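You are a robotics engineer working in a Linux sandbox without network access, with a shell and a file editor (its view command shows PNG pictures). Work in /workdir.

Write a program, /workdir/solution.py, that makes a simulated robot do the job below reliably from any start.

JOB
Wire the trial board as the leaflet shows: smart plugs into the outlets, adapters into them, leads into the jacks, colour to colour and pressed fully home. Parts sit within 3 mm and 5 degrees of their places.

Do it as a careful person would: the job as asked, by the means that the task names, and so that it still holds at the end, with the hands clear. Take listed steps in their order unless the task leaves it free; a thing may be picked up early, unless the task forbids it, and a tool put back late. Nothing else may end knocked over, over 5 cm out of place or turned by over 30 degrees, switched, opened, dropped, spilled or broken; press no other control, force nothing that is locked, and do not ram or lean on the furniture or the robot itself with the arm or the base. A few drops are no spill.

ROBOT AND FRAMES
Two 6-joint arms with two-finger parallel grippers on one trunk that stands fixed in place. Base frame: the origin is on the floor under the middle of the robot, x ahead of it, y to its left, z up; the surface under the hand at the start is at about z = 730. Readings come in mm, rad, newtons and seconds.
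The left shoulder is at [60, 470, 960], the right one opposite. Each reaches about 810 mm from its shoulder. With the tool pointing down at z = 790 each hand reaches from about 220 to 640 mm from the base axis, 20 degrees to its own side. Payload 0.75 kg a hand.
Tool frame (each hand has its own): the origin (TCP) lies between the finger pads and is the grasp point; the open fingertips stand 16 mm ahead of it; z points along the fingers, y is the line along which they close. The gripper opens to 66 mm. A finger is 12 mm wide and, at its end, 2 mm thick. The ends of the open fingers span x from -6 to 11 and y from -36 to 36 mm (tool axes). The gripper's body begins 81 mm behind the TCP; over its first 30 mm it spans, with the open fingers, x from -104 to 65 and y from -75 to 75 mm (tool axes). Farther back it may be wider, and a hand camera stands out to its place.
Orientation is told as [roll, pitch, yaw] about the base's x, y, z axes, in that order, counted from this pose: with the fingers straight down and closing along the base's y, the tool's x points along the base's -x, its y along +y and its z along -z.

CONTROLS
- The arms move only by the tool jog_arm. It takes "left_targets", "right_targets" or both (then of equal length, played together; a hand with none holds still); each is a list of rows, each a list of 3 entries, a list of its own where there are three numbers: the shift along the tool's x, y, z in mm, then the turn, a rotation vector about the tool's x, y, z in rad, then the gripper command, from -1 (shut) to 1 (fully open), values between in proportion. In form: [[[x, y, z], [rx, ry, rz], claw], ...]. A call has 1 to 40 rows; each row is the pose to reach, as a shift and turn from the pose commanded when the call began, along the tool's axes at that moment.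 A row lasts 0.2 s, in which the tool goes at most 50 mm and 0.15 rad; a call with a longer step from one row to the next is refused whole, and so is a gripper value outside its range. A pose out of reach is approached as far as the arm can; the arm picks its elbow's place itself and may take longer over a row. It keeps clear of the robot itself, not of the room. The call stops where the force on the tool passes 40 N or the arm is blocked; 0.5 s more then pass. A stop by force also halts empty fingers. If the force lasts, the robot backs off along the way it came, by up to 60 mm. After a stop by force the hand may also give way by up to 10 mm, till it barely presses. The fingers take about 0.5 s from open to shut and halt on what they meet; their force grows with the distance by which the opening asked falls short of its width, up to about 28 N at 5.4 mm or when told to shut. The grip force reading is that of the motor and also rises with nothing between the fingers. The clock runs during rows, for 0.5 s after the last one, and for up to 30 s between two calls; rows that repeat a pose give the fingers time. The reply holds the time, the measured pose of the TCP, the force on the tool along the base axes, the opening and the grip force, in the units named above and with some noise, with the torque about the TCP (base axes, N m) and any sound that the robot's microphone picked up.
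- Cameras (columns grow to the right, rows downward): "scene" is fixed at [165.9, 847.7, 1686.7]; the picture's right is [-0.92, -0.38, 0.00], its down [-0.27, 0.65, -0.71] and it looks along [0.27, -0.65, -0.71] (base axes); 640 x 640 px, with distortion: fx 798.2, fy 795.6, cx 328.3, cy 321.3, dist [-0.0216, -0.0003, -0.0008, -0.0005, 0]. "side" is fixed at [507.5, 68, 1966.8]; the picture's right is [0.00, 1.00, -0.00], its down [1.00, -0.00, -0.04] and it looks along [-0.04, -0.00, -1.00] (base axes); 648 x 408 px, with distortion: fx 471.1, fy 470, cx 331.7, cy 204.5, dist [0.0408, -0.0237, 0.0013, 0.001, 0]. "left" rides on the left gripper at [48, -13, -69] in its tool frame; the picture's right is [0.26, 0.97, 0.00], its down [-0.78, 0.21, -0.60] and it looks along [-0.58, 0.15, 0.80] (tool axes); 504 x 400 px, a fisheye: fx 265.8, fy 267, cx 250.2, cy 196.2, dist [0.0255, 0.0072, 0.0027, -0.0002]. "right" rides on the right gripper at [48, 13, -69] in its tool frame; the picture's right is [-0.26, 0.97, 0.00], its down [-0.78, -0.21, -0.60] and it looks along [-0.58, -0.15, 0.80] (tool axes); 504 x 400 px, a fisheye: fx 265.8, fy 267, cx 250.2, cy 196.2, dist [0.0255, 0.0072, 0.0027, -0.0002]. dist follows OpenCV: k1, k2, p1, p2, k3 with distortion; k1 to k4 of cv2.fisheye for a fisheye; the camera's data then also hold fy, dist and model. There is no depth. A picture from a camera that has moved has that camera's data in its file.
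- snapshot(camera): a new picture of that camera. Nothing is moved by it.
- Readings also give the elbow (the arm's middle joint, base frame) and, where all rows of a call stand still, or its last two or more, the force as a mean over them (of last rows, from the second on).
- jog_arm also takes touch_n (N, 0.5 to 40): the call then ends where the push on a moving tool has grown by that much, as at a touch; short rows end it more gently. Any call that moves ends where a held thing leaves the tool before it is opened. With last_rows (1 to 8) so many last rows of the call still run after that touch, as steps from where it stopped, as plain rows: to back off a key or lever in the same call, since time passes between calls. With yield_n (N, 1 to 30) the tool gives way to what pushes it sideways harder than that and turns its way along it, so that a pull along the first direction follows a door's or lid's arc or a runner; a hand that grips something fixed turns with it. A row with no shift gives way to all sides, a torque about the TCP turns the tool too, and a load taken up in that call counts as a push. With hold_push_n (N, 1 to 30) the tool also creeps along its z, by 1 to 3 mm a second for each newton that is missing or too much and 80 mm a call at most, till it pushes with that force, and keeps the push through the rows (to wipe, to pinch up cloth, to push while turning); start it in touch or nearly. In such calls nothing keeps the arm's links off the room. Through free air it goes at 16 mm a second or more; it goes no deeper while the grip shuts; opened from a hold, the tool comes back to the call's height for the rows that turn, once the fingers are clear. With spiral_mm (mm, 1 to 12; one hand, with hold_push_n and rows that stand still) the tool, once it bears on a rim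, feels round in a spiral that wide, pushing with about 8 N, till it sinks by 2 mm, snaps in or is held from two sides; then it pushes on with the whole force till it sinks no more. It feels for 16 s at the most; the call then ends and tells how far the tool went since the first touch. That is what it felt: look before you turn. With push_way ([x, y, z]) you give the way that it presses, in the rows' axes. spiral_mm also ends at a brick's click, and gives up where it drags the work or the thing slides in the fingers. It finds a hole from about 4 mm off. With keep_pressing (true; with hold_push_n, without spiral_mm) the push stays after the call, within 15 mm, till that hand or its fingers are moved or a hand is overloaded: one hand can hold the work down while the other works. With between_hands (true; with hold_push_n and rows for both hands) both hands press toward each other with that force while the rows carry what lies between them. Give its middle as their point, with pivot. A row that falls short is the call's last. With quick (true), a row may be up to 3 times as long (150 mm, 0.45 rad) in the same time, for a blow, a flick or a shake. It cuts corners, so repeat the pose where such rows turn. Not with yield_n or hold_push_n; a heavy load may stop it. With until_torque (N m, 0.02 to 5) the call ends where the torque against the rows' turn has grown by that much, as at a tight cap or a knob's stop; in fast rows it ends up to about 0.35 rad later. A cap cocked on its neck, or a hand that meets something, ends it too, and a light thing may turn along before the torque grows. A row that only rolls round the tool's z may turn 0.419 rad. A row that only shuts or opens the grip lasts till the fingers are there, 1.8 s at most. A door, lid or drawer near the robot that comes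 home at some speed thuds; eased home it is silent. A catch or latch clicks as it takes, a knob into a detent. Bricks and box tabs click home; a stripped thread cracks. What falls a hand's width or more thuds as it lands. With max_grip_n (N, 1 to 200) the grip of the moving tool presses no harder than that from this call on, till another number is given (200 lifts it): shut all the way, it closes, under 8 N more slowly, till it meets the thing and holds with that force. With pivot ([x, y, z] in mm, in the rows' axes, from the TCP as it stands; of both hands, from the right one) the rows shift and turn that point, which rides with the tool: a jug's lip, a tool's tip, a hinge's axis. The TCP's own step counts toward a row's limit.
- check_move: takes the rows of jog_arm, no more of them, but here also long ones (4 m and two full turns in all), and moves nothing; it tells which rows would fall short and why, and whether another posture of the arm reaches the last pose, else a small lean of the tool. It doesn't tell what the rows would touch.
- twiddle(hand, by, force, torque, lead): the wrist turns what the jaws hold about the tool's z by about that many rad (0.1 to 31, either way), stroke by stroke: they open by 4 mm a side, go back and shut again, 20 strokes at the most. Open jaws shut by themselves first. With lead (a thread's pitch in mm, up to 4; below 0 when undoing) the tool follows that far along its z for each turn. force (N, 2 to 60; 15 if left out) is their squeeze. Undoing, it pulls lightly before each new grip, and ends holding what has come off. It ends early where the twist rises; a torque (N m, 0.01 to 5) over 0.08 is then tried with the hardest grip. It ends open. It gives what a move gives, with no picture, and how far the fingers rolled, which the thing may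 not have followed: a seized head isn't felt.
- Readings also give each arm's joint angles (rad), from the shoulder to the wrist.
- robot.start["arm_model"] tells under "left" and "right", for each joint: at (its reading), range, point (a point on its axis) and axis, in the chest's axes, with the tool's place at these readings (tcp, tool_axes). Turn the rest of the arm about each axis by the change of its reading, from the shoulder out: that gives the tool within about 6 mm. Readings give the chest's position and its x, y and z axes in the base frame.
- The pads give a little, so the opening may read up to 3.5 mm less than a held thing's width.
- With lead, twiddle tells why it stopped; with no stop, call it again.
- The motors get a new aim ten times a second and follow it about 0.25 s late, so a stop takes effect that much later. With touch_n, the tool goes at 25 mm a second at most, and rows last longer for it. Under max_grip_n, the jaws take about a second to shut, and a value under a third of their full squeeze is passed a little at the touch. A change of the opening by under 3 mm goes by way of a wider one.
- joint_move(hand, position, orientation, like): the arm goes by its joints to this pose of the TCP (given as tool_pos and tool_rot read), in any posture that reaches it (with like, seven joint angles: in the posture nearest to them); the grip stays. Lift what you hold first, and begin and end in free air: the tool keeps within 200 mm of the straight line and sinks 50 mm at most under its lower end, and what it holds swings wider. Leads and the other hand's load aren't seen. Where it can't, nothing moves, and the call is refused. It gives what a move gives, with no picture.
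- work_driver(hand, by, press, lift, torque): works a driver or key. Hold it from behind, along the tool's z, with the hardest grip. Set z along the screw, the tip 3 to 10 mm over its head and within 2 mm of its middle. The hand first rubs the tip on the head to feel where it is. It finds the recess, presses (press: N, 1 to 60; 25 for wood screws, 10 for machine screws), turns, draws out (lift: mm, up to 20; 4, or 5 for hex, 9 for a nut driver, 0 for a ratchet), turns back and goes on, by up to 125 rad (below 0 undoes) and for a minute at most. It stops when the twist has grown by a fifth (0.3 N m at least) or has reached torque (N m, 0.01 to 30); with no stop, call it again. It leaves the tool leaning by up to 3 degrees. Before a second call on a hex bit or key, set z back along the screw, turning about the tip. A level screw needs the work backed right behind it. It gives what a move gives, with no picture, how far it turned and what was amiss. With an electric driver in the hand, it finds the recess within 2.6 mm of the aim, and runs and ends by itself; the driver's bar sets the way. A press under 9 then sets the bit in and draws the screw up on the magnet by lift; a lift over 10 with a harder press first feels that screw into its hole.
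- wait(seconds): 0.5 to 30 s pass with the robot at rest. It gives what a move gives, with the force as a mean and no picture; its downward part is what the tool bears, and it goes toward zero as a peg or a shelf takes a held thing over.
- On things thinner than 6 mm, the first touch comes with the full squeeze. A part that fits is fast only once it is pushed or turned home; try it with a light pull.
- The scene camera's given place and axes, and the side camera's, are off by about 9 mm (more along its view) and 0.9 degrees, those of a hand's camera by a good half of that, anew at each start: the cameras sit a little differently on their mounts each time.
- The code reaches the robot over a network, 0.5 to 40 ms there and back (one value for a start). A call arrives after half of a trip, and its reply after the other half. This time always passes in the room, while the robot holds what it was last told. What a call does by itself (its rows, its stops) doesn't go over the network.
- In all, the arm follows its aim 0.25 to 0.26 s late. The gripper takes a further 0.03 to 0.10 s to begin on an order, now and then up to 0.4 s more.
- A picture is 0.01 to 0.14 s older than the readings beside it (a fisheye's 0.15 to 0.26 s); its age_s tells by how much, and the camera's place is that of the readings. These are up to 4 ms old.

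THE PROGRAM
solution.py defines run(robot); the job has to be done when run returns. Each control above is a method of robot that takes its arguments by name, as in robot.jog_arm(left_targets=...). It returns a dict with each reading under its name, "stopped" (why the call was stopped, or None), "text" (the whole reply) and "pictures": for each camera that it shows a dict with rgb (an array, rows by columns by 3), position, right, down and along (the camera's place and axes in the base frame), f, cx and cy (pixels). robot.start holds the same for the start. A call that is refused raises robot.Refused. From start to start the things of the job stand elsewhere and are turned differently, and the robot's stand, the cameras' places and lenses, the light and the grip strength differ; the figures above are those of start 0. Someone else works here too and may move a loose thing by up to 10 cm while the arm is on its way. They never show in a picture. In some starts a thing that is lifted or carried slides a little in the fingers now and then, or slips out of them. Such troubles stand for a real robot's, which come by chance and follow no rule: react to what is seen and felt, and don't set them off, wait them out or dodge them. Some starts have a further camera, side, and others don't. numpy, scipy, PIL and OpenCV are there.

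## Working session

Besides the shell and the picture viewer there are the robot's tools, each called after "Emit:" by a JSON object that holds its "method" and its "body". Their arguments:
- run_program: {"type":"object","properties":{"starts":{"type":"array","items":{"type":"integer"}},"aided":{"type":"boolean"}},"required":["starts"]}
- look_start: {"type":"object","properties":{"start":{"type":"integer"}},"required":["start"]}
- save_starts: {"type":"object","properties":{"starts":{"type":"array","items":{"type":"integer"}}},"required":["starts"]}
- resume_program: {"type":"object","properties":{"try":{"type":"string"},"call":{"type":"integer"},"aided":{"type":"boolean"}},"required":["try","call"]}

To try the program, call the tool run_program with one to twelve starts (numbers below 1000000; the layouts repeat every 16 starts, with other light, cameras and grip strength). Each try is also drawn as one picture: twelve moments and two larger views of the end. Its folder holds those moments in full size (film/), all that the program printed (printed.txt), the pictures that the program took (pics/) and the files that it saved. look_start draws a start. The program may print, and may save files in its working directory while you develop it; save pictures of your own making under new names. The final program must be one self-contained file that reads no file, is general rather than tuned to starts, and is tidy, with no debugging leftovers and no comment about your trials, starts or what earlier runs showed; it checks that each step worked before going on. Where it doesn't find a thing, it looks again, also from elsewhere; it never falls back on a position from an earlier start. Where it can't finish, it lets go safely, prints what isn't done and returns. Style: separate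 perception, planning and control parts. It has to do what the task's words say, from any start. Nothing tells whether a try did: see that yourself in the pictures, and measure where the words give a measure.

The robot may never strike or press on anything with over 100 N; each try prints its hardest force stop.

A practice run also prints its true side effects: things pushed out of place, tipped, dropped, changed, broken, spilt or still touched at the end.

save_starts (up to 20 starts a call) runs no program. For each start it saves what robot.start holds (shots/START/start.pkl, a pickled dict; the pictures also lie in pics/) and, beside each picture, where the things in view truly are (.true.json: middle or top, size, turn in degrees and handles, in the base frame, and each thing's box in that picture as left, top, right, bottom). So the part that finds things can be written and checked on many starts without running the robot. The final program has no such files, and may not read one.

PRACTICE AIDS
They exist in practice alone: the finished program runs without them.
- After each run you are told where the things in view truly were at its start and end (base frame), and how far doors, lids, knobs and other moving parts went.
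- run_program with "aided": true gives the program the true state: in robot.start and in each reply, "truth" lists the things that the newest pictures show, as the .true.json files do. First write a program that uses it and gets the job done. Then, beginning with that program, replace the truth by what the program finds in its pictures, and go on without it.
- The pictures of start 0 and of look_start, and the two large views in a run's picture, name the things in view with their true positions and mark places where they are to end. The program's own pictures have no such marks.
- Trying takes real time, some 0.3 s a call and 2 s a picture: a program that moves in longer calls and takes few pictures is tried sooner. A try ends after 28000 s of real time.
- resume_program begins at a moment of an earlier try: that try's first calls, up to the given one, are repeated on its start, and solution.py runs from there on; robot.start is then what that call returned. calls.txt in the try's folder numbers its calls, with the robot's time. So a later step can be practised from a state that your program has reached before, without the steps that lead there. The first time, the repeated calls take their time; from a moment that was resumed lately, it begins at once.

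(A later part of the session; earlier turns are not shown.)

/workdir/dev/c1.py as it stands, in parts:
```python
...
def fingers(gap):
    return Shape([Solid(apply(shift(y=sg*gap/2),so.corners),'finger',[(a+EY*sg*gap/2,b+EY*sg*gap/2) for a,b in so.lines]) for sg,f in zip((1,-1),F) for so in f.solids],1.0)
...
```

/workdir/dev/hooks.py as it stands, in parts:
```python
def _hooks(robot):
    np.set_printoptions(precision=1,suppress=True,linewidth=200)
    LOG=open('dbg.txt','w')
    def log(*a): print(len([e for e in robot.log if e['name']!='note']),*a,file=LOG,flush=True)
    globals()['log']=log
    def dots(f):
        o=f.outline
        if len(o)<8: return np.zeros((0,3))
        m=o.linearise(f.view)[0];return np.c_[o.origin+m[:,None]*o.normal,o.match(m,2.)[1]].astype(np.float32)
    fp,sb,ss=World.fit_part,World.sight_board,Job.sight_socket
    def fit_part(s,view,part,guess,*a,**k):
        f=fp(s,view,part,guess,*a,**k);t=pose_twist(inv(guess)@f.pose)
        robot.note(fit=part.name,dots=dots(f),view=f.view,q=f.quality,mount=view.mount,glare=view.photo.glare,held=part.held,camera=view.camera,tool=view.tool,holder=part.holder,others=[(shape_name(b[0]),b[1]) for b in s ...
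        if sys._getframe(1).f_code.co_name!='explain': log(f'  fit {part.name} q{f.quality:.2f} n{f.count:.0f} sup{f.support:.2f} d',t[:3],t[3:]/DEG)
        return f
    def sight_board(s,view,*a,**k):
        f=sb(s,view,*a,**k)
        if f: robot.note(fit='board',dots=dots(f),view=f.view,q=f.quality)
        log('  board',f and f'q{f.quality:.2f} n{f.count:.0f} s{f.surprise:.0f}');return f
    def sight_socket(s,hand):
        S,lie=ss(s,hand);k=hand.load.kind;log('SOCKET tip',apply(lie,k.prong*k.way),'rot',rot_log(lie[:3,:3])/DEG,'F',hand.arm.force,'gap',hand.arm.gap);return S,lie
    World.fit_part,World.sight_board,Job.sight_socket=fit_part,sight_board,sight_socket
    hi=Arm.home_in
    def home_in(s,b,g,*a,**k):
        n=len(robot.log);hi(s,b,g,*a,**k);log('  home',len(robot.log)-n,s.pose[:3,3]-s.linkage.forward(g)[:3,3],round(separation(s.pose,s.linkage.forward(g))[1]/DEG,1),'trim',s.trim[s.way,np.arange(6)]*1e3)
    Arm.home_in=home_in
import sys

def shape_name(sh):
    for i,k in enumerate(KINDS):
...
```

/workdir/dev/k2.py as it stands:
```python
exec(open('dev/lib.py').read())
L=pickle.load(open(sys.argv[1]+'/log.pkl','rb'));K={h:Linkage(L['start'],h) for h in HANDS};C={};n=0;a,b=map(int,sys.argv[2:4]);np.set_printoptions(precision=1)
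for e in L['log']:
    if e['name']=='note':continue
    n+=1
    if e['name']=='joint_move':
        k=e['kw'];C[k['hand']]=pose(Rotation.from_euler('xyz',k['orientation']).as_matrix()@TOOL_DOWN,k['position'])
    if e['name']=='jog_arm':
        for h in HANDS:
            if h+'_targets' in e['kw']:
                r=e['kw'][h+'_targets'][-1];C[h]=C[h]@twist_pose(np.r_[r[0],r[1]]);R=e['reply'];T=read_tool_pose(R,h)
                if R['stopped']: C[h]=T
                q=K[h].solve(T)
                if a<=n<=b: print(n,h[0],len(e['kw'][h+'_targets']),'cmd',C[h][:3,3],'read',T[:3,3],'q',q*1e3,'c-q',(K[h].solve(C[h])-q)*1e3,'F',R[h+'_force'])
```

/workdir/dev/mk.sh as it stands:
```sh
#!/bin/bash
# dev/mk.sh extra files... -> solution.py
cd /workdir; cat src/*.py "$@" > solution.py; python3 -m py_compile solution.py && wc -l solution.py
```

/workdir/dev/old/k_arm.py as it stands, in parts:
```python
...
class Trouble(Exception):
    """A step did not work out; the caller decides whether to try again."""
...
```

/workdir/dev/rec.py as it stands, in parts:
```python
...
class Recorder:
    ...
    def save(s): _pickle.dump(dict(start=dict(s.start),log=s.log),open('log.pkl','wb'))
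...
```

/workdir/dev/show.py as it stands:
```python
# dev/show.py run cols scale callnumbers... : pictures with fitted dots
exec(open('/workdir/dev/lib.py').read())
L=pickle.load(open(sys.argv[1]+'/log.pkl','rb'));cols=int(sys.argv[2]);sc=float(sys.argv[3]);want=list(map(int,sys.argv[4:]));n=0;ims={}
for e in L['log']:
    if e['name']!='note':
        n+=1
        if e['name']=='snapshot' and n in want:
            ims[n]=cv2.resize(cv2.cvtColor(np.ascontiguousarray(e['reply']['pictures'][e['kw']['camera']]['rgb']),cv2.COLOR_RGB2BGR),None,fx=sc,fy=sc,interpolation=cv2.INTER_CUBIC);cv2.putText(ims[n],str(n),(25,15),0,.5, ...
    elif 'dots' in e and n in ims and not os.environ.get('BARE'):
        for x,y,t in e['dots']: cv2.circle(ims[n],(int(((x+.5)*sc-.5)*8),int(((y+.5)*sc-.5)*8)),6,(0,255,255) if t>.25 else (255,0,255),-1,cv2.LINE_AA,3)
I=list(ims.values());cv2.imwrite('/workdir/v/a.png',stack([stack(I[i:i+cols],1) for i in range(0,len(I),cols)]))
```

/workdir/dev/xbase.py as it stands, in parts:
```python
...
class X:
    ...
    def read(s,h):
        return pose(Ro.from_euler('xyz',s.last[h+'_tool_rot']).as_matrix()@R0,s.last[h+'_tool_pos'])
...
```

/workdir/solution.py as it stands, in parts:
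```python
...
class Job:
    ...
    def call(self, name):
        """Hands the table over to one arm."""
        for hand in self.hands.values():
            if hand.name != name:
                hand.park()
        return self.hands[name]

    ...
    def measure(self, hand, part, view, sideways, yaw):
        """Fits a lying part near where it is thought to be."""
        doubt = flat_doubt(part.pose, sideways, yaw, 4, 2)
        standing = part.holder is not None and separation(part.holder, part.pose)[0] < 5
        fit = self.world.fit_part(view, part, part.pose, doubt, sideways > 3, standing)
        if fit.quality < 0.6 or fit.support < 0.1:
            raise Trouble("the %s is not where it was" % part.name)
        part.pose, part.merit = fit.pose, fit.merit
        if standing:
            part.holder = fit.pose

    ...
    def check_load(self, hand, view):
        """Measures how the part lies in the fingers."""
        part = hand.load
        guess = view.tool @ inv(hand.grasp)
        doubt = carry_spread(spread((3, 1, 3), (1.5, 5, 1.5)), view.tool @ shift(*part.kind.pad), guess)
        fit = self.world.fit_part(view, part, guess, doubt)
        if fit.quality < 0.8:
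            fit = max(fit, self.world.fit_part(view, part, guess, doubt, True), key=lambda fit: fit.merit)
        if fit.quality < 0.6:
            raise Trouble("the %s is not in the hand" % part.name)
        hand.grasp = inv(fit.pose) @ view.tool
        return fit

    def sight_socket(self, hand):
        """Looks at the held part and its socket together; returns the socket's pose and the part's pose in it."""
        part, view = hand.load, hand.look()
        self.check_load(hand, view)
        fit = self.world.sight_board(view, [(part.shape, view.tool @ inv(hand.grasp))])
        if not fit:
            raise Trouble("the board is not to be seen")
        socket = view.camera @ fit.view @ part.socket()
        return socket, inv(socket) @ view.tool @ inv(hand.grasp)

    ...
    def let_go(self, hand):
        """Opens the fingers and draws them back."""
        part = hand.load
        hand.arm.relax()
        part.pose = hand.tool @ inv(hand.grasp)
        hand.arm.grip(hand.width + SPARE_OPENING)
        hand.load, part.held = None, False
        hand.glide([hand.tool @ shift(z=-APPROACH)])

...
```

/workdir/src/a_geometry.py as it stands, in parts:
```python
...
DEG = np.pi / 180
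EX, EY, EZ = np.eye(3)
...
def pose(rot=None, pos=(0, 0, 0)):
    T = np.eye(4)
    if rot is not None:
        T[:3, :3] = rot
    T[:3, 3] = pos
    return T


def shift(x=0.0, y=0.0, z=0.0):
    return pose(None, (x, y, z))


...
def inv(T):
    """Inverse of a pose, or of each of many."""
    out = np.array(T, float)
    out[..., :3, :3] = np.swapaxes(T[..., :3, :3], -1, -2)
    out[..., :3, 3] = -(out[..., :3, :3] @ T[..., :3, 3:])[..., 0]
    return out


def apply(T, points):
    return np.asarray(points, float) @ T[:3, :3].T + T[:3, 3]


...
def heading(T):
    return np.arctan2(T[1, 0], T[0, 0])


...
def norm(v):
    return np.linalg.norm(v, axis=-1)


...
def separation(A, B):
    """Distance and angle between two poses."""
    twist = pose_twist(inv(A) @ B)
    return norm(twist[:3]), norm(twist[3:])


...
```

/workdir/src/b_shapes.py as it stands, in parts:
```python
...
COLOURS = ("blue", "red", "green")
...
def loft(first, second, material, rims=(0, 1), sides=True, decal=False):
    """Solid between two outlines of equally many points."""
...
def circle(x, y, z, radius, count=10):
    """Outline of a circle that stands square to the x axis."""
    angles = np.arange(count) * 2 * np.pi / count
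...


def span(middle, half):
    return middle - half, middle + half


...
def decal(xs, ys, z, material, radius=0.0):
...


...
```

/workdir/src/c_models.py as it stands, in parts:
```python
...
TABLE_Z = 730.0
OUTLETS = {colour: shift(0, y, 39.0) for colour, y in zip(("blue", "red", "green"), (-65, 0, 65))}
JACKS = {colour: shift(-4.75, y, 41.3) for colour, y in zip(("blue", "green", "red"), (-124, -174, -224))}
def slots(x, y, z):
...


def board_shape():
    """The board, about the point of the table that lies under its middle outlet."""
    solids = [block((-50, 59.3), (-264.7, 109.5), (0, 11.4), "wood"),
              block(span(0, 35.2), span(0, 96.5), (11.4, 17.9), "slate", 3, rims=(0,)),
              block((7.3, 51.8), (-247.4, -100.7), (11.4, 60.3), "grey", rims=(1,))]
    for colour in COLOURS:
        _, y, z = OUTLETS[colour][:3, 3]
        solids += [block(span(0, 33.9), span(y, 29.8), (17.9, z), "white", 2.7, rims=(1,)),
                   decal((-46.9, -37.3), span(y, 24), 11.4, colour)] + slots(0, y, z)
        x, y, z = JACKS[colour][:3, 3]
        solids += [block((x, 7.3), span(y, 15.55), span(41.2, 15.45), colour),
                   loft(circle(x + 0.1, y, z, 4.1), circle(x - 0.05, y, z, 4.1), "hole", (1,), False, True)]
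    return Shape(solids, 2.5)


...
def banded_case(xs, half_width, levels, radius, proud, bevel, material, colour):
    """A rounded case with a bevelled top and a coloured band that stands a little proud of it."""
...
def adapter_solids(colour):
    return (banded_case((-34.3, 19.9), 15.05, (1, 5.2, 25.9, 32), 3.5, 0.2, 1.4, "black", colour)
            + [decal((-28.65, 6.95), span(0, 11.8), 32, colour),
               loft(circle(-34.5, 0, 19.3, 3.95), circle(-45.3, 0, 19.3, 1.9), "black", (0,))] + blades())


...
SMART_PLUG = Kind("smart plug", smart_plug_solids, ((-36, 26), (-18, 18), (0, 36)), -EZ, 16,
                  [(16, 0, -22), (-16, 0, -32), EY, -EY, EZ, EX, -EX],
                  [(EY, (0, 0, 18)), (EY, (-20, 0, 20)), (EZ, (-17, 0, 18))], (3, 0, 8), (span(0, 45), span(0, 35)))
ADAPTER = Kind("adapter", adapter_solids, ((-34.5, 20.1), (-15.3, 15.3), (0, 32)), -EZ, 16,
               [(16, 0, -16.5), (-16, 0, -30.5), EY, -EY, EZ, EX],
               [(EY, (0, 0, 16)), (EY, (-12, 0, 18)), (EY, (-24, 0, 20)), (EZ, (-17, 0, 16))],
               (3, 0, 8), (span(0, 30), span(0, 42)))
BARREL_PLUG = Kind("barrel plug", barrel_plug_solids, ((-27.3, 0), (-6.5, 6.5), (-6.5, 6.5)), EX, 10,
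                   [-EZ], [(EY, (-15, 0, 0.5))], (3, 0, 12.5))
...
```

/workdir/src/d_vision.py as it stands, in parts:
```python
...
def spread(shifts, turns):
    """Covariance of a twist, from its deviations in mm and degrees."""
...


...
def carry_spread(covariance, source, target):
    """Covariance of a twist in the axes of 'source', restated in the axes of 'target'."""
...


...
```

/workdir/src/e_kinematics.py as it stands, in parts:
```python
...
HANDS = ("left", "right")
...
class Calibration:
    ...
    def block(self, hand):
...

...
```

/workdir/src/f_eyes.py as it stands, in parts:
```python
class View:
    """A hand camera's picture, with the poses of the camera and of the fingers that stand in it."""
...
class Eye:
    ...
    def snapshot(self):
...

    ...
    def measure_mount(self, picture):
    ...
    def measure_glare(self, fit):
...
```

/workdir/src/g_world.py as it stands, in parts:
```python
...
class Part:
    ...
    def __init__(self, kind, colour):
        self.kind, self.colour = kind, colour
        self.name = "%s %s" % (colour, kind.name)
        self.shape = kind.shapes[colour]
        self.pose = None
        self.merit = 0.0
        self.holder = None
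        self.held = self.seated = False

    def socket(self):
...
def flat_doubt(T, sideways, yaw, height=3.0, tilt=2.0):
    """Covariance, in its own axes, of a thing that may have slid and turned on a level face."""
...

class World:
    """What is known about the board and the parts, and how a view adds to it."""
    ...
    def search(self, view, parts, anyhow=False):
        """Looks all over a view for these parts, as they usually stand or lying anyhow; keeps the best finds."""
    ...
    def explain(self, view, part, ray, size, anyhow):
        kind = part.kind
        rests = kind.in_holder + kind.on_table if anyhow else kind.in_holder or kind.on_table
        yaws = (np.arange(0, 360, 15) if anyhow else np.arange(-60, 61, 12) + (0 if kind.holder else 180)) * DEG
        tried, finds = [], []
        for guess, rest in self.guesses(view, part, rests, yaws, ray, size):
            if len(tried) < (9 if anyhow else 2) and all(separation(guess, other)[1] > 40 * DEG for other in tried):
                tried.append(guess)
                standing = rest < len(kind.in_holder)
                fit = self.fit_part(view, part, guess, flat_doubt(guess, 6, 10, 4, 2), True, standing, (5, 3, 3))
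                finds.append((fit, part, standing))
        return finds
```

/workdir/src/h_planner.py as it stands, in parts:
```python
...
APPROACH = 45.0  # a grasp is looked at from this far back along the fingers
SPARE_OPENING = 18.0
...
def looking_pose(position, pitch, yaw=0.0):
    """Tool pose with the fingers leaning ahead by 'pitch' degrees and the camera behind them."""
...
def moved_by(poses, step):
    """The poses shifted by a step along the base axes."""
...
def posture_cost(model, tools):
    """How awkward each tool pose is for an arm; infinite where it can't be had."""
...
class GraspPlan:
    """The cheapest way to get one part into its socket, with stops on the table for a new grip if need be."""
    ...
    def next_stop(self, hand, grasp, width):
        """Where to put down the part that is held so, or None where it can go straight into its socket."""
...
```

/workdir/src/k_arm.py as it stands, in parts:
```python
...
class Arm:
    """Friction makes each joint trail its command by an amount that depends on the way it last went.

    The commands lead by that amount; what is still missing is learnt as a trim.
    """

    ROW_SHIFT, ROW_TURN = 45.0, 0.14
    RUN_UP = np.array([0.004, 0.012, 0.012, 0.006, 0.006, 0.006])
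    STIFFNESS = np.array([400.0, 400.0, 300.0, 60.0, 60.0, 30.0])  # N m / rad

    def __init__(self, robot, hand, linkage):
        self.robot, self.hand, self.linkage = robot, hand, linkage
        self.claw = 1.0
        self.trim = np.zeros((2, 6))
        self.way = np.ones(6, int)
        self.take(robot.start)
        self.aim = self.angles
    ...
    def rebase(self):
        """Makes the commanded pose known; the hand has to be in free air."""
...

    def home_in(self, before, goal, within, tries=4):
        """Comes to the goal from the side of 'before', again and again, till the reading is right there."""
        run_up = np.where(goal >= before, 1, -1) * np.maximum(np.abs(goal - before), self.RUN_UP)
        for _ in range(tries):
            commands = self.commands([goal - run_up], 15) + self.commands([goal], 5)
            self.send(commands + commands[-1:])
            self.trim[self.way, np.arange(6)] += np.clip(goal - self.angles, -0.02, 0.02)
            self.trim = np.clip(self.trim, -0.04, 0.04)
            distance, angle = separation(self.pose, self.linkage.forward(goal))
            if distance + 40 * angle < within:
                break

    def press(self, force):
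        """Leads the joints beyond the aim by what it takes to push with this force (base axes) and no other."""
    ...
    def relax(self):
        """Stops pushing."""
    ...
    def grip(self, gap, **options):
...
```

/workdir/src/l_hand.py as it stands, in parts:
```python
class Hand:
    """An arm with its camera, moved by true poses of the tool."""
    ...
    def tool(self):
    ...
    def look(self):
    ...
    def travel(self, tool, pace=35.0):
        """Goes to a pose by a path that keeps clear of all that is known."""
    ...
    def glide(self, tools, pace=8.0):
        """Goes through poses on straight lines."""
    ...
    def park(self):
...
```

View /workdir/v/a.png

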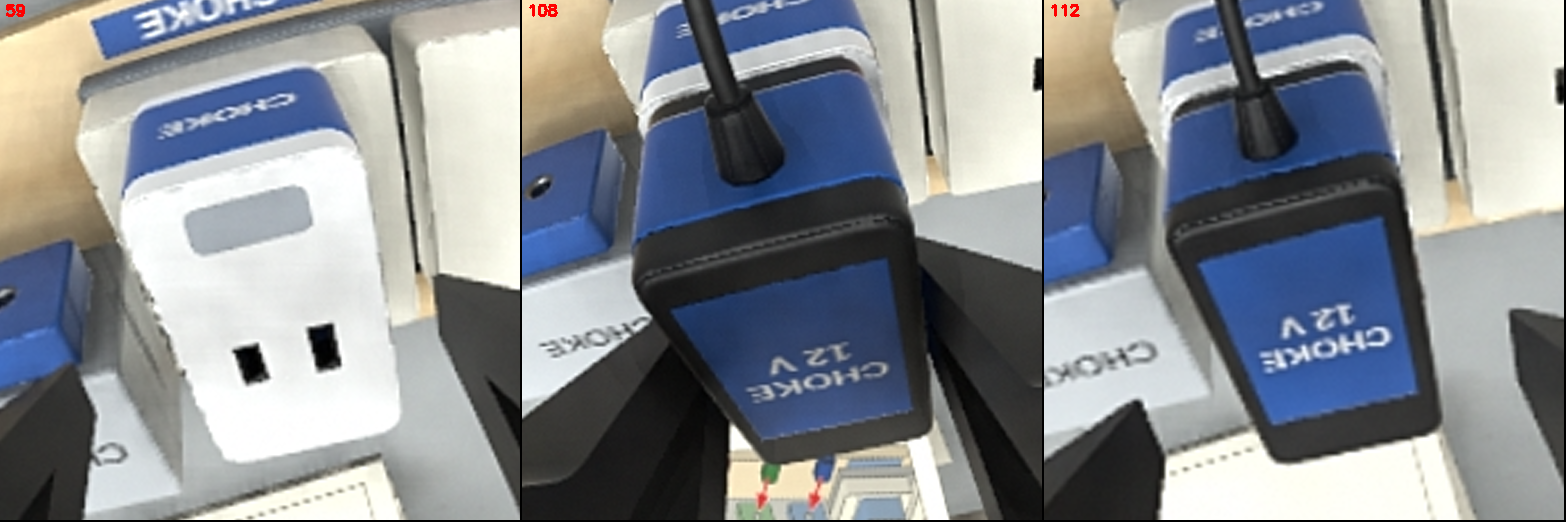

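```bash
cd /workdir && python3 - <<'E'
p='src/c_models.py';s=open(p).read()
s=s.replace('''banded_case((-34.3, 19.9), 15.05, (1, 5.2, 25.9, 32), 3.5, 0.2, 1.4, "black", colour)
            + [decal((-28.65, 6.95), span(0, 11.8), 32, colour),
               loft(circle(-34.5, 0, 19.3, 3.95), circle(-45.3, 0, 19.3, 1.9), "black", (0,))]''','''banded_case((-35.5, 19.8), 15.35, (0.4, 4.65, 25.8, 32), 3.6, 0.2, 1.4, "black", colour)
            + [decal((-29.7, 6.6), span(0, 12), 32, colour),
               loft(circle(-35.7, 0, 19.05, 4), circle(-46.5, 0, 19.05, 1.95), "black", (0,))]''')
s=s.replace('((-34.5, 20.1), (-15.3, 15.3), (0, 32))','((-35.7, 20), (-15.5, 15.5), (0, 32))')
s=s.replace("OUTLETS = {colour: shift(0, y, 39.0)","OUTLETS = {colour: shift(0, y, 40.3)")
s=s.replace('''        _, y, z = OUTLETS[colour][:3, 3]
        solids += [block(span(0, 33.9), span(y, 29.8), (17.9, z), "white", 2.7, rims=(1,)),
                   decal((-46.9, -37.3), span(y, 24), 11.4, colour)] + slots(0, y, z)''','''        y = OUTLETS[colour][1, 3]
        solids += [block(span(0, 33.9), span(y, 29.8), (17.9, 39), "white", 2.7, rims=(1,)),
                   decal((-46.9, -37.3), span(y, 24), 11.4, colour)] + slots(0, y, 39)''')
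s=s.replace("[(16, 0, -16.5), (-16, 0, -30.5), EY","[(16, 0, -16.5), (-16, 0, -31.5), EY")
open(p,'w').write(s)
p='src/k_arm.py';s=open(p).read()
s=s.replace("np.array([400.0, 400.0, 300.0, 60.0, 60.0, 30.0])","np.array([260.0, 260.0, 210.0, 40.0, 40.0, 20.0])")
open(p,'w').write(s)
p='src/l_hand.py';s=open(p).read()
s=s.replace('''    def home_in(self''','''    def slide(self, step, pace=8.0):
        """Goes on from its aim by a step along the base axes."""
        self.glide([moved_by(self.model.tool(self.arm.aim), step)], pace)

    def home_in(self''')
open(p,'w').write(s)
p='src/g_world.py';s=open(p).read()
s=s.replace('''(np.arange(0, 360, 15) if anyhow else np.arange(-60, 61, 12) + (0 if kind.holder else 180)) * DEG''','''(np.arange(0, 360, 15) if anyhow or not kind.holder else np.arange(-60, 61, 12)) * DEG''')
s=s.replace("(9 if anyhow else 2)","(9 if anyhow else 3)")
open(p,'w').write(s)
E
cat > src/m_job.py <<'E'
# =============================================================================
# The job
# =============================================================================

class Job:
    # Where a hand looks from: x, y toward its own side, z, pitch, yaw toward its own side.
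    BOARD_VIEWS = ((390, 110, 930, 0, 0), (430, 90, 870, 25, -15))
    TABLE_VIEWS = ((340, 300, 920, 5, 0), (480, 320, 900, 20, 0), (340, 170, 920, 0, -20), (400, 430, 900, 10, 25),
                   (560, 230, 920, 25, -10), (330, 60, 900, -20, 0), (330, 330, 900, -25, 0), (560, 450, 920, 25, 10))
    ORDER = ([(SMART_PLUG, colour) for colour in COLOURS] + [(ADAPTER, colour) for colour in COLOURS]
             + [(BARREL_PLUG, colour) for colour in ("blue", "green", "red")])

    def __init__(self, robot):
        self.world = World(robot.start)
        self.hands = {name: Hand(robot, name, self.world) for name in HANDS}

    def call(self, name):
        """Hands the table over to one arm."""
        for hand in self.hands.values():
            if hand.name != name:
                hand.park()
        return self.hands[name]

    # ---- finding ----------------------------------------------------------------

    def look_from(self, hand, x, y, z, pitch, yaw):
        hand.arm.claw = 1.0
        hand.travel(looking_pose((x, y * hand.side, z), pitch, yaw * hand.side), 42.0)
        picture = hand.eye.snapshot()
        if hand.eye.mount_count < 200 and hand.arm.gap > 64.5:
            hand.eye.measure_mount(picture)
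        view = View(hand.eye, picture, hand.arm.gap)
        fit = self.world.sight_board(view)
        if fit:
            hand.eye.measure_glare(fit)
        return view

    def survey(self):
        world = self.world
        for hand in self.hands.values():
            hand.arm.rebase()
        for name, kinds in (("left", (ADAPTER, BARREL_PLUG)), ("right", (SMART_PLUG,))):
            hand = self.call(name)
            for place in self.BOARD_VIEWS:
                self.look_from(hand, *place)
            for place in self.TABLE_VIEWS:
                unsure = [p for p in world.parts if p.kind in kinds and not p.sure]
                if not unsure:
                    break
                world.search(self.look_from(hand, *place), unsure)

    def locate(self, part):
        """Searches for a part: first round its last place, then all over the table."""
        last = part.pose[:3, 3] if part.pose is not None else np.array([400, 0, 0])
        part.pose, part.merit = None, 0.0
        names = HANDS if last[1] > 0 else HANDS[::-1]
        for name in names:
            hand = self.call(name)
            y = last[1] * hand.side
            near = [(np.clip(last[0] + dx, 280, 560), np.clip(y + dy, 40, 450), z, pitch, yaw)
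                    for dx, dy, z, pitch, yaw in ((-20, 0, 870, 5, 0), (-50, 40, 850, 25, -30))]
            for place in near + list(self.TABLE_VIEWS):
                if np.isfinite(posture_cost(hand.model, looking_pose((place[0], place[1] * hand.side, place[2]), place[3], place[4] * hand.side))):
                    self.world.search(self.look_from(hand, *place), [part], part.disturbed)
                if part.sure:
                    return
            if part.pose is not None:
                return
        part.disturbed = True
        raise Trouble("the %s is not to be found" % part.name)

    def measure(self, part, view, sideways, yaw):
        """Fits a lying part near where it is thought to be."""
        doubt = flat_doubt(part.pose, sideways, yaw, 4, 2)
        standing = part.holder is not None and separation(part.holder, part.pose)[0] < 5
        fit = self.world.fit_part(view, part, part.pose, doubt, False, standing)
        if fit.quality < 0.9:
            fit = max(fit, self.world.fit_part(view, part, part.pose, doubt, True, standing), key=lambda fit: fit.merit)
        if fit.quality < 0.65 or fit.support < 0:
            part.merit = 0.0
            raise Trouble("the %s is not where it was" % part.name)
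        part.pose, part.merit = fit.pose, max(fit.merit, 30)
        if standing:
            part.holder = fit.pose

    # ---- taking and leaving -----------------------------------------------------

    def pick(self, part, name, grasp, width):
        hand = self.call(name)
        hand.arm.claw = (width + SPARE_OPENING) / 33 - 1
        back = shift(z=-APPROACH)
        hand.travel(part.pose @ grasp @ back)
        self.measure(part, hand.look(), 8, 5)
        hand.home_in(part.pose @ grasp @ back, part.pose @ grasp @ shift(z=-25), 2.0, 2)
        self.measure(part, hand.look(), 3, 2)
        hand.glide([part.pose @ grasp], 5)
        hand.arm.grip(0)
        hand.load, hand.grasp, hand.width, part.held = part, inv(part.pose) @ hand.tool, width, True
        hand.slide(28 * EZ, 5)
        self.check_load(hand, hand.look())

    def check_load(self, hand, view):
        """Measures how the part lies in the fingers."""
        part = hand.load
        if hand.arm.gap < hand.width - 4:
            raise Trouble("the %s is not in the hand" % part.name)
        guess = view.tool @ inv(hand.grasp)
        doubt = carry_spread(spread((3, 1, 3), (1.5, 5, 1.5)), view.tool @ shift(*part.kind.pad), guess)
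        fit = self.world.fit_part(view, part, guess, doubt)
        if fit.quality < 0.8:
            fit = max(fit, self.world.fit_part(view, part, guess, doubt, True), key=lambda fit: fit.merit)
        if fit.quality < 0.6:
            raise Trouble("the %s is not to be seen in the hand" % part.name)
        hand.grasp = inv(fit.pose) @ view.tool

    def let_go(self, hand):
        """Opens the fingers and draws them back."""
        part = hand.load
        hand.arm.relax()
        part.pose = hand.tool @ inv(hand.grasp)
        hand.arm.grip(hand.width + SPARE_OPENING)
        hand.load, part.held = None, False
        hand.glide([hand.tool @ shift(z=-APPROACH)])

    def put_down(self, hand, station):
        part = hand.load
        hand.travel(moved_by(station, 25 * EZ) @ hand.grasp)
        self.check_load(hand, hand.look())
        hand.glide([station @ hand.grasp], 4)
        self.let_go(hand)
        part.pose = station
        self.measure(part, hand.look(), 4, 5)

    # ---- plugging in ------------------------------------------------------------

    def sight_socket(self, hand):
        """Looks at the held part and its socket together; returns the socket's pose and the part's pose in it."""
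        part, view = hand.load, hand.look()
        self.check_load(hand, view)
        fit = self.world.sight_board(view, [(part.shape, view.tool @ inv(hand.grasp))])
        if not fit:
            raise Trouble("the board is not to be seen")
        socket = view.camera @ fit.view @ part.socket()
        return socket, inv(socket) @ view.tool @ inv(hand.grasp)

    def enter(self, hand):
        """Gets the prongs into the mouth of the socket; returns the socket's pose."""
        part = hand.load
        way, prong = part.kind.way, part.kind.prong

        def over(socket, height, aside=0):
            return socket @ shift(*(aside - (prong + height) * way)) @ hand.grasp

        def tip(lie):
            point = apply(lie, prong * way)
            return point - (point @ way) * way, -point @ way

        hand.travel(over(self.world.board @ part.socket(), 18))
        socket, _ = self.sight_socket(hand)
        aside = np.zeros(3)
        for attempt in range(6):
            for height in (4, 2.5, 2.5, 2.5)[attempt > 0:]:
                hand.home_in(over(socket, 18, aside), over(socket, height, aside), 0.8, 3)
                socket, lie = self.sight_socket(hand)
                miss, height = tip(lie)
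                if norm(miss - aside) < 0.6 and height < 4.5:
                    break
            hand.slide((height + 5) * socket[:3, :3] @ way, 2)
            socket, lie = self.sight_socket(hand)
            miss, height = tip(lie)
            if height < -2:
                return socket
            aside = np.clip(aside - 0.5 * miss, -2, 2)
        raise Trouble("the %s does not enter its socket" % part.name)

    def insert(self, hand):
        part = hand.load
        way = part.kind.way
        socket = self.enter(hand)
        hand.glide([socket @ hand.grasp], 2)
        for force in (10, 18, 26):
            hand.arm.press(force * socket[:3, :3] @ way)
            _, lie = self.sight_socket(hand)
        self.let_go(hand)
        part.seated = True
        view = hand.look()
        fit = self.world.sight_board(view)
        socket = view.camera @ fit.view @ part.socket()
        self.world.fit_part(view, part, socket, spread(2, 2))

    # ---- the whole --------------------------------------------------------------

    def holder_of(self, part):
        return next((hand for hand in self.hands.values() if hand.load is part), None)

    def advance(self, part):
        """Takes a part one step toward its socket."""
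        hand = self.holder_of(part)
        if not hand and not part.sure:
            self.locate(part)
        plan = self.plan = self.plan or GraspPlan(self.world, part, part.disturbed)
        if not hand:
            return self.pick(part, *plan.pick(part.pose))
        station = plan.next_stop(hand.name, hand.grasp, hand.width)
        if station is None:
            self.insert(hand)
        else:
            self.put_down(hand, station)

    def install(self, part):
        self.plan = None
        for _ in range(8):
            try:
                self.advance(part)
            except Trouble as trouble:
                print(trouble)
                if self.holder_of(part) or isinstance(trouble, Blocked):
                    raise
            if part.seated:
                if part.kind is ADAPTER:
                    self.world.part(BARREL_PLUG, part.colour).merit = 0.0
                return
        raise Trouble("gave up on " + part.name)

    def work(self):
        self.survey()
        for kind, colour in self.ORDER:
            self.install(self.world.part(kind, colour))
        for hand in self.hands.values():
            hand.park()


E
python3 - <<'E'
p='/workdir/src/g_world.py';s=open(p).read()
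s=s.replace('''        self.held = self.seated = False
''','''        self.held = self.seated = self.disturbed = False

    @property
    def sure(self):
        return self.merit >= (12 if self.kind is BARREL_PLUG else 22)
''')
open(p,'w').write(s)
p='/workdir/dev/hooks.py';s=open(p).read()
s=s.replace("    hi=Arm.home_in\n",'''    def traced(cls,name,show):
        f=getattr(cls,name)
        def g(s,*a,**k):
            log(name.upper(),show(s,*a));return f(s,*a,**k)
        setattr(cls,name,g)
    traced(Job,'pick',lambda s,p,n,g,w:f"{p.name} {n} at {p.pose[:3,3]} y{heading(p.pose)/DEG:.0f} g{g[:3,3]} pitch {np.arctan2(g[0,2],-g[2,2])/DEG:.0f}{'' if g[1,1]>.9 else '*'}")
    traced(Job,'put_down',lambda s,h,st:f"{st[:3,3]} y{heading(st)/DEG:.0f} gap {h.arm.gap}")
    traced(Job,'locate',lambda s,p:p.name);traced(Job,'insert',lambda s,h:f"{h.load.name} {h.name} gap {h.arm.gap}");traced(Arm,'press',lambda s,f:f"{norm(f):.0f}")
    globals()['print']=lambda *a,**k:(_print(*a,**k) if 'file' in k else log('PRINT',*a))
    hi=Arm.home_in
''')
s=s.replace("import sys\n","import sys\n_print=print\n")
open(p,'w').write(s)
E
cat > dev/e9.py <<'E'
def run(robot):
    robot=Recorder(robot);_hooks(robot)
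    try: Job(robot).work()
    except Trouble as e: log('TROUBLE',e)
    finally: robot.save()
E
dev/mk.sh dev/rec.py dev/hooks.py dev/e9.py
```

```text
1754 solution.py
```

Emit:
{"method": "run_program", "body": {"starts": [0,5]}}

```text
start 0: the program ran to its end; ended at 154 s after 82 calls; force stops 0; side effects: none; picture: runs/013_start0/film.png
truly, at the start (base frame, mm): green smart plug middle [631.0, -290.0, 762.0], turned -107.0 degrees; red smart plug middle [611.0, -357.0, 762.0], turned -107.0 degrees; blue smart plug middle [651.0, -223.0, 762.0], turned -107.0 degrees; green adapter middle [656.0, 321.0, 760.0], turned -102.0 degrees; red adapter middle [637.0, 238.0, 760.0], turned -102.0 degrees; blue adapter middle [619.0, 155.0, 760.0], turned -102.0 degrees; green barrel plug middle [379.0, 382.0, 736.0], turned -102.0 degrees; red barrel plug middle [361.0, 299.0, 736.0], turned -102.0 degrees; blue barrel plug middle [343.0, 216.0, 736.0], turned -102.0 degrees; blue adapter lead middle [474.0, 187.0, 735.0]
truly, at the end (base frame, mm): green smart plug middle [631.0, -290.0, 762.0], turned -107.0 degrees; red smart plug middle [331.0, 49.0, 748.0], turned 101.0 degrees; blue smart plug middle [499.0, -35.0, 782.0], turned -90.0 degrees; green adapter middle [656.0, 321.0, 760.0], turned -102.0 degrees; red adapter middle [637.0, 238.0, 760.0], turned -102.0 degrees; blue adapter middle [619.0, 155.0, 760.0], turned -102.0 degrees; green barrel plug middle [379.0, 382.0, 736.0], turned -102.0 degrees; red barrel plug middle [361.0, 299.0, 736.0], turned -102.0 degrees; blue barrel plug middle [343.0, 216.0, 736.0], turned -102.0 degrees; blue adapter lead middle [474.0, 187.0, 735.0]; red adapter lead middle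 [492.0, 270.0, 735.0]; smart plug holder middle [636.0, -292.0, 740.0], turned -107.0 degrees; green adapter lead middle [510.0, 353.0, 735.0]; adapter holder middle [650.0, 236.0, 740.0], turned -102.0 degrees

start 5: the program ran to its end; ended at 152 s after 93 calls; force stops 0; side effects: none; picture: runs/013_start5/film.png
truly, at the start (base frame, mm): green smart plug middle [406.0, -350.0, 762.0], turned -82.0 degrees; red smart plug middle [416.0, -420.0, 762.0], turned -82.0 degrees; blue smart plug middle [397.0, -281.0, 762.0], turned -82.0 degrees; green adapter middle [662.0, 344.0, 760.0], turned -94.0 degrees; red adapter middle [656.0, 259.0, 760.0], turned -94.0 degrees; blue adapter middle [650.0, 174.0, 760.0], turned -94.0 degrees; green barrel plug middle [379.0, 363.0, 736.0], turned -94.0 degrees; red barrel plug middle [373.0, 278.0, 736.0], turned -94.0 degrees; blue barrel plug middle [368.0, 193.0, 736.0], turned -94.0 degrees; smart plug holder middle [411.0, -350.0, 740.0], turned -82.0 degrees; blue adapter lead middle [502.0, 184.0, 735.0]
truly, at the end (base frame, mm): green smart plug middle [406.0, -350.0, 762.0], turned -82.0 degrees; red smart plug middle [416.0, -420.0, 762.0], turned -82.0 degrees; blue smart plug middle [499.0, -36.0, 782.0], turned -90.0 degrees; green adapter middle [662.0, 344.0, 760.0], turned -94.0 degrees; red adapter middle [656.0, 259.0, 760.0], turned -94.0 degrees; blue adapter middle [650.0, 174.0, 760.0], turned -94.0 degrees; green barrel plug middle [379.0, 363.0, 736.0], turned -94.0 degrees; red barrel plug middle [373.0, 278.0, 736.0], turned -94.0 degrees; blue barrel plug middle [368.0, 193.0, 736.0], turned -94.0 degrees; smart plug holder middle [411.0, -350.0, 740.0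], turned -82.0 degrees; green adapter lead middle [513.0, 353.0, 735.0]; red adapter lead middle [507.0, 269.0, 735.0]; blue adapter lead middle [502.0, 184.0, 735.0]; leaflet middle [760.0, -212.0, 863.0], turned -82.0 degrees; adapter holder middle [668.0, 258.0, 740.0], turned -94.0 degrees
```

```bash
cd /workdir; cat > dev/brief.sh <<'E'
#!/bin/bash
# key lines of a dbg.txt
grep -v ' board q0.[89]' $1/dbg.txt | grep -v 'fit.*q\(0.[89]\|1.0\)' | grep -v ' home ' | grep -v 'board None' | sed 's/  */ /g;s/\[ /[/g'
E
chmod +x dev/brief.sh; dev/brief.sh runs/013_start0
```

```text
18 PICK blue smart plug right at [654. -228. 750.6] y-18 g[-1.4 0. 26.4] pitch 30
20 fit blue smart plug q0.47 n276 sup0.63 d [4. 3.2 0.7] [1. -0.1 0.7]
26 INSERT blue smart plug right gap 35.4
28 SOCKET tip [-1.3 -0.4 16.6] rot [0.1 -0.3 0.1] F [1.4 2.7 4.3] gap 35.4
32 SOCKET tip [-0.3 1. 5. ] rot [0.3 -0.4 -0.1] F [0.6 1.2 4.5] gap 35.4
36 SOCKET tip [-0.2 -0.6 1.8] rot [-0.1 0.1 -0.2] F [1.1 -0.1 4.1] gap 35.4
38 SOCKET tip [-0.7 -0.9 2.5] rot [0. 0.1 0.1] F [1.4 2.2 3.2] gap 35.4
42 SOCKET tip [-0. 0.4 3.8] rot [0.1 0.3 -0.2] F [1.1 1.5 4.6] gap 35.4
44 SOCKET tip [0.1 -0. -4.3] rot [-0. -0. 0.3] F [1.7 2.9 4.8] gap 35.4
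45 PRESS 10
47 SOCKET tip [0.6 -0.1 -11.8] rot [0.1 -0.5 0.1] F [-0.3 -1.1 14.9] gap 35.4
47 PRESS 18
49 SOCKET tip [-0.1 -0. -14.3] rot [0.5 -0.2 -0.1] F [2.9 -1.3 17.4] gap 35.3
49 PRESS 26
51 SOCKET tip [0.1 -0. -15.4] rot [0.9 -1.2 -0.3] F [16.1 13.7 23.8] gap 35.3
51 PRESS 0
55 PICK red smart plug right at [617.6 -361.3 748. ] y-17 g[-19.2 0. 28.5] pitch 15
63 PUT_DOWN [331.5 -0. 745.2] y180 gap 35.4
67 PRESS 0
71 PICK red smart plug left at [334.4 0.7 745.8] y-180 g[-0.3 0. 26.5] pitch 23
81 INSERT red smart plug left gap 35.4
82 PRINT the left arm was stopped
82 TROUBLE the left arm was stopped
```

```bash
cd /workdir; cat > dev/txt.py <<'E'
# dev/txt.py run calls... : reply texts
import sys,pickle
L=pickle.load(open(sys.argv[1]+'/log.pkl','rb'));C=[e for e in L['log'] if e['name']!='note']
for n in map(int,sys.argv[2:]):
    e=C[n-1 if n>0 else n];t=e['reply']['text'].split('\n')
    print(n,e['name'],'stopped:',e['reply'].get('stopped'),'|',' / '.join(l for l in t if not l.startswith(('left_','right_','chest','t:')))[:700])
E
python3 dev/txt.py runs/013_start0 50 82; python3 dev/k2.py runs/013_start0 76 82; grep -n -A3 'PRESS 0' runs/013_start0/dbg.txt | head -8; dev/brief.sh runs/013_start5 | tail -22; python3 dev/txt.py runs/013_start5 -1
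```

```text
50 jog_arm stopped: None | right joints allow a turn about the tool's z of: [1.92, -4.189] / heard: snap
82 jog_arm stopped: stopped in row 8 (left hand): the held thing left the tool; the commanded pose is now the measured one | left joints allow a turn about the tool's z of: [1.222, -4.712] / stopped in row 8 (left hand): the held thing left the tool; the commanded pose is now the measured one
76 l 7 cmd [311.1   1.8 795.8] read [307.    7.4 788.2] q [-1160.5   967.7  1127.5   251.8  1003.6  1803.8] c-q [  1.5  -8.3 -10.7   5.9  -8.5 -11.6] F [-7.0, 16.3, 3.3]
78 l 7 cmd [318.   -2.5 773.8] read [313.8   2.8 766.7] q [-1150.9  1017.1  1113.3   257.5   946.5  1790.8] c-q [  1.5  -6.6 -12.    6.8  -4.9  -5.2] F [-7.7, 14.7, 4.6]
79 l 3 cmd [318.   -2.5 773.8] read [315.2   2.2 766.7] q [-1150.6  1018.3  1111.9   264.    942.9  1785.4] c-q [  1.3  -7.8 -10.6   0.3  -1.3   0.3] F [-7.9, 16.3, 2.1]
80 l 7 cmd [318.3  -5.9 822.4] read [313.4   4.9 791.6] q [-1150.4   971.1  1108.1   248.3  1007.3  1812. ] c-q [  1.  -51.2 -12.3  -2.8   0.1   4.6] F [-0.7, 1.7, -7.6]
82 l 35 cmd [326.9   3.1 906. ] read [326.9   3.1 906. ] q [-1129.5   842.    940.    220.3  1290.8  1709.4] c-q [0. 0. 0. 0. 0. 0.] F [6.2, -13.2, 3.0]
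49:51 PRESS 0
50-55   board q0.95 n478 s0
51-55   fit blue smart plug q1.00 n232 sup0.50 d [-0.2 -0.   0.6] [ 0.9 -0.8 -0.2]
52-55 PICK red smart plug right at [ 617.6 -361.3  748. ] y-17 g[-19.2   0.   28.5] pitch 15
--
59:67 PRESS 0
60-71   fit red smart plug q0.99 n221 sup0.27 d [-2.7 -0.7 -1.2] [ 0.  -1.4  0.1]
61-71 PICK red smart plug left at [334.4   0.7 745.8] y-180 g[-0.3  0.  26.5] pitch 23
51 LOCATE red smart plug
55 PICK red smart plug right at [414. -417.3 752.8] y8 g[3. 0. 26.] pitch 0
57 PRINT the red smart plug is not where it was
57 LOCATE red smart plug
61 PICK red smart plug right at [413.9 -417.6 752.8] y8 g[3. 0. 26.] pitch 0
63 PRINT the red smart plug is not where it was
63 LOCATE red smart plug
67 PICK red smart plug right at [413.9 -417.4 753. ] y8 g[3. 0. 26.] pitch 0
69 PRINT the red smart plug is not where it was
69 LOCATE red smart plug
73 PICK red smart plug right at [413.9 -417.3 752.9] y8 g[3. 0. 26.] pitch 0
75 PRINT the red smart plug is not where it was
75 LOCATE red smart plug
79 PICK red smart plug right at [414. -417.5 753. ] y8 g[3. 0. 26.] pitch 0
81 PRINT the red smart plug is not where it was
81 LOCATE red smart plug
85 PICK red smart plug right at [413.8 -417.5 752.9] y8 g[3. 0. 26.] pitch 0
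87 PRINT the red smart plug is not where it was
87 LOCATE red smart plug
91 PICK red smart plug right at [414.3 -417.8 753.2] y8 g[3. 0. 26.] pitch 0
93 PRINT the red smart plug is not where it was
93 TROUBLE gave up on red smart plug
-1 snapshot stopped: None | taken
```

```bash
cd /workdir && cat > dev/heard.py <<'E'
import sys,pickle
for r in sys.argv[1:]:
    L=pickle.load(open(r+'/log.pkl','rb'));C=[e for e in L['log'] if e['name']!='note'];o=[]
    for n,e in enumerate(C):
        for l in e['reply']['text'].split('\n'):
            if 'heard' in l or l.startswith('stopped'):o.append(f"{n+1} {l[:70]}")
    print(r,o)
print([k for k in C[-2]['reply']])
E
python3 dev/heard.py runs/01[013]_start*; dev/brief.sh runs/013_start5 | head -24; grep -c . runs/013_start0/calls.txt; python3 dev/show.py runs/013_start0 3 1.05 $(grep snapshot runs/013_start0/calls.txt | tail -6 | cut -d' ' -f1)
```

```text
runs/010_start0 []
runs/011_start0 []
runs/011_start5 ['50 heard: snap', '101 heard: snap']
runs/013_start0 ['50 heard: snap', '82 stopped in row 8 (left hand): the held thing left the tool; the comman']
runs/013_start5 []
['stopped', 'text', 't', 'left_tool_pos', 'left_tool_rot', 'left_force', 'left_moment', 'left_finger_gap', 'left_grip_force', 'left_joint angles', 'left_elbow', 'right_tool_pos', 'right_tool_rot', 'right_force', 'right_moment', 'right_finger_gap', 'right_grip_force', 'right_joint angles', 'right_elbow', "right joints allow a turn about the tool's z of", 'chest position', 'chest axes', 'pictures']
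20 PICK blue smart plug right at [392.8 -280.1 752.3] y8 g[-0.3 0. 26.5] pitch 23
28 INSERT blue smart plug right gap 35.2
30 SOCKET tip [-1.6 1.1 13.8] rot [-0.2 0.5 0.6] F [4.3 4.4 4.1] gap 35.2
34 SOCKET tip [-0.3 -0.6 1.1] rot [-0.3 0.1 0.1] F [-2.4 -1.5 3.1] gap 35.2
36 SOCKET tip [-0.1 -0.2 2.3] rot [-0. 0.2 0. ] F [0. -0.7 3.5] gap 35.2
38 SOCKET tip [-0.2 0.1 -3.6] rot [-0. 0.3 0.1] F [-1.5 -3.1 3. ] gap 35.2
39 PRESS 10
41 SOCKET tip [0. -0. -12.] rot [-0. 2.6 -0.1] F [10.5 11.6 14.3] gap 35.2
41 PRESS 18
43 SOCKET tip [-0.2 0. -14.3] rot [1.1 -0.5 -0.4] F [1.7 -0.7 16.8] gap 35.2
43 PRESS 26
45 SOCKET tip [0. 0.1 -14.6] rot [1.5 -1.5 -0.3] F [14.2 13.7 21.2] gap 35.6
45 PRESS 0
49 PICK red smart plug right at [412.3 -418.5 752.2] y8 g[3. 0. 26.] pitch 0
51 PRINT the red smart plug is not where it was
51 LOCATE red smart plug
55 PICK red smart plug right at [414. -417.3 752.8] y8 g[3. 0. 26.] pitch 0
57 PRINT the red smart plug is not where it was
57 LOCATE red smart plug
61 PICK red smart plug right at [413.9 -417.6 752.8] y8 g[3. 0. 26.] pitch 0
63 PRINT the red smart plug is not where it was
63 LOCATE red smart plug
67 PICK red smart plug right at [413.9 -417.4 753. ] y8 g[3. 0. 26.] pitch 0
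69 PRINT the red smart plug is not where it was
82
```

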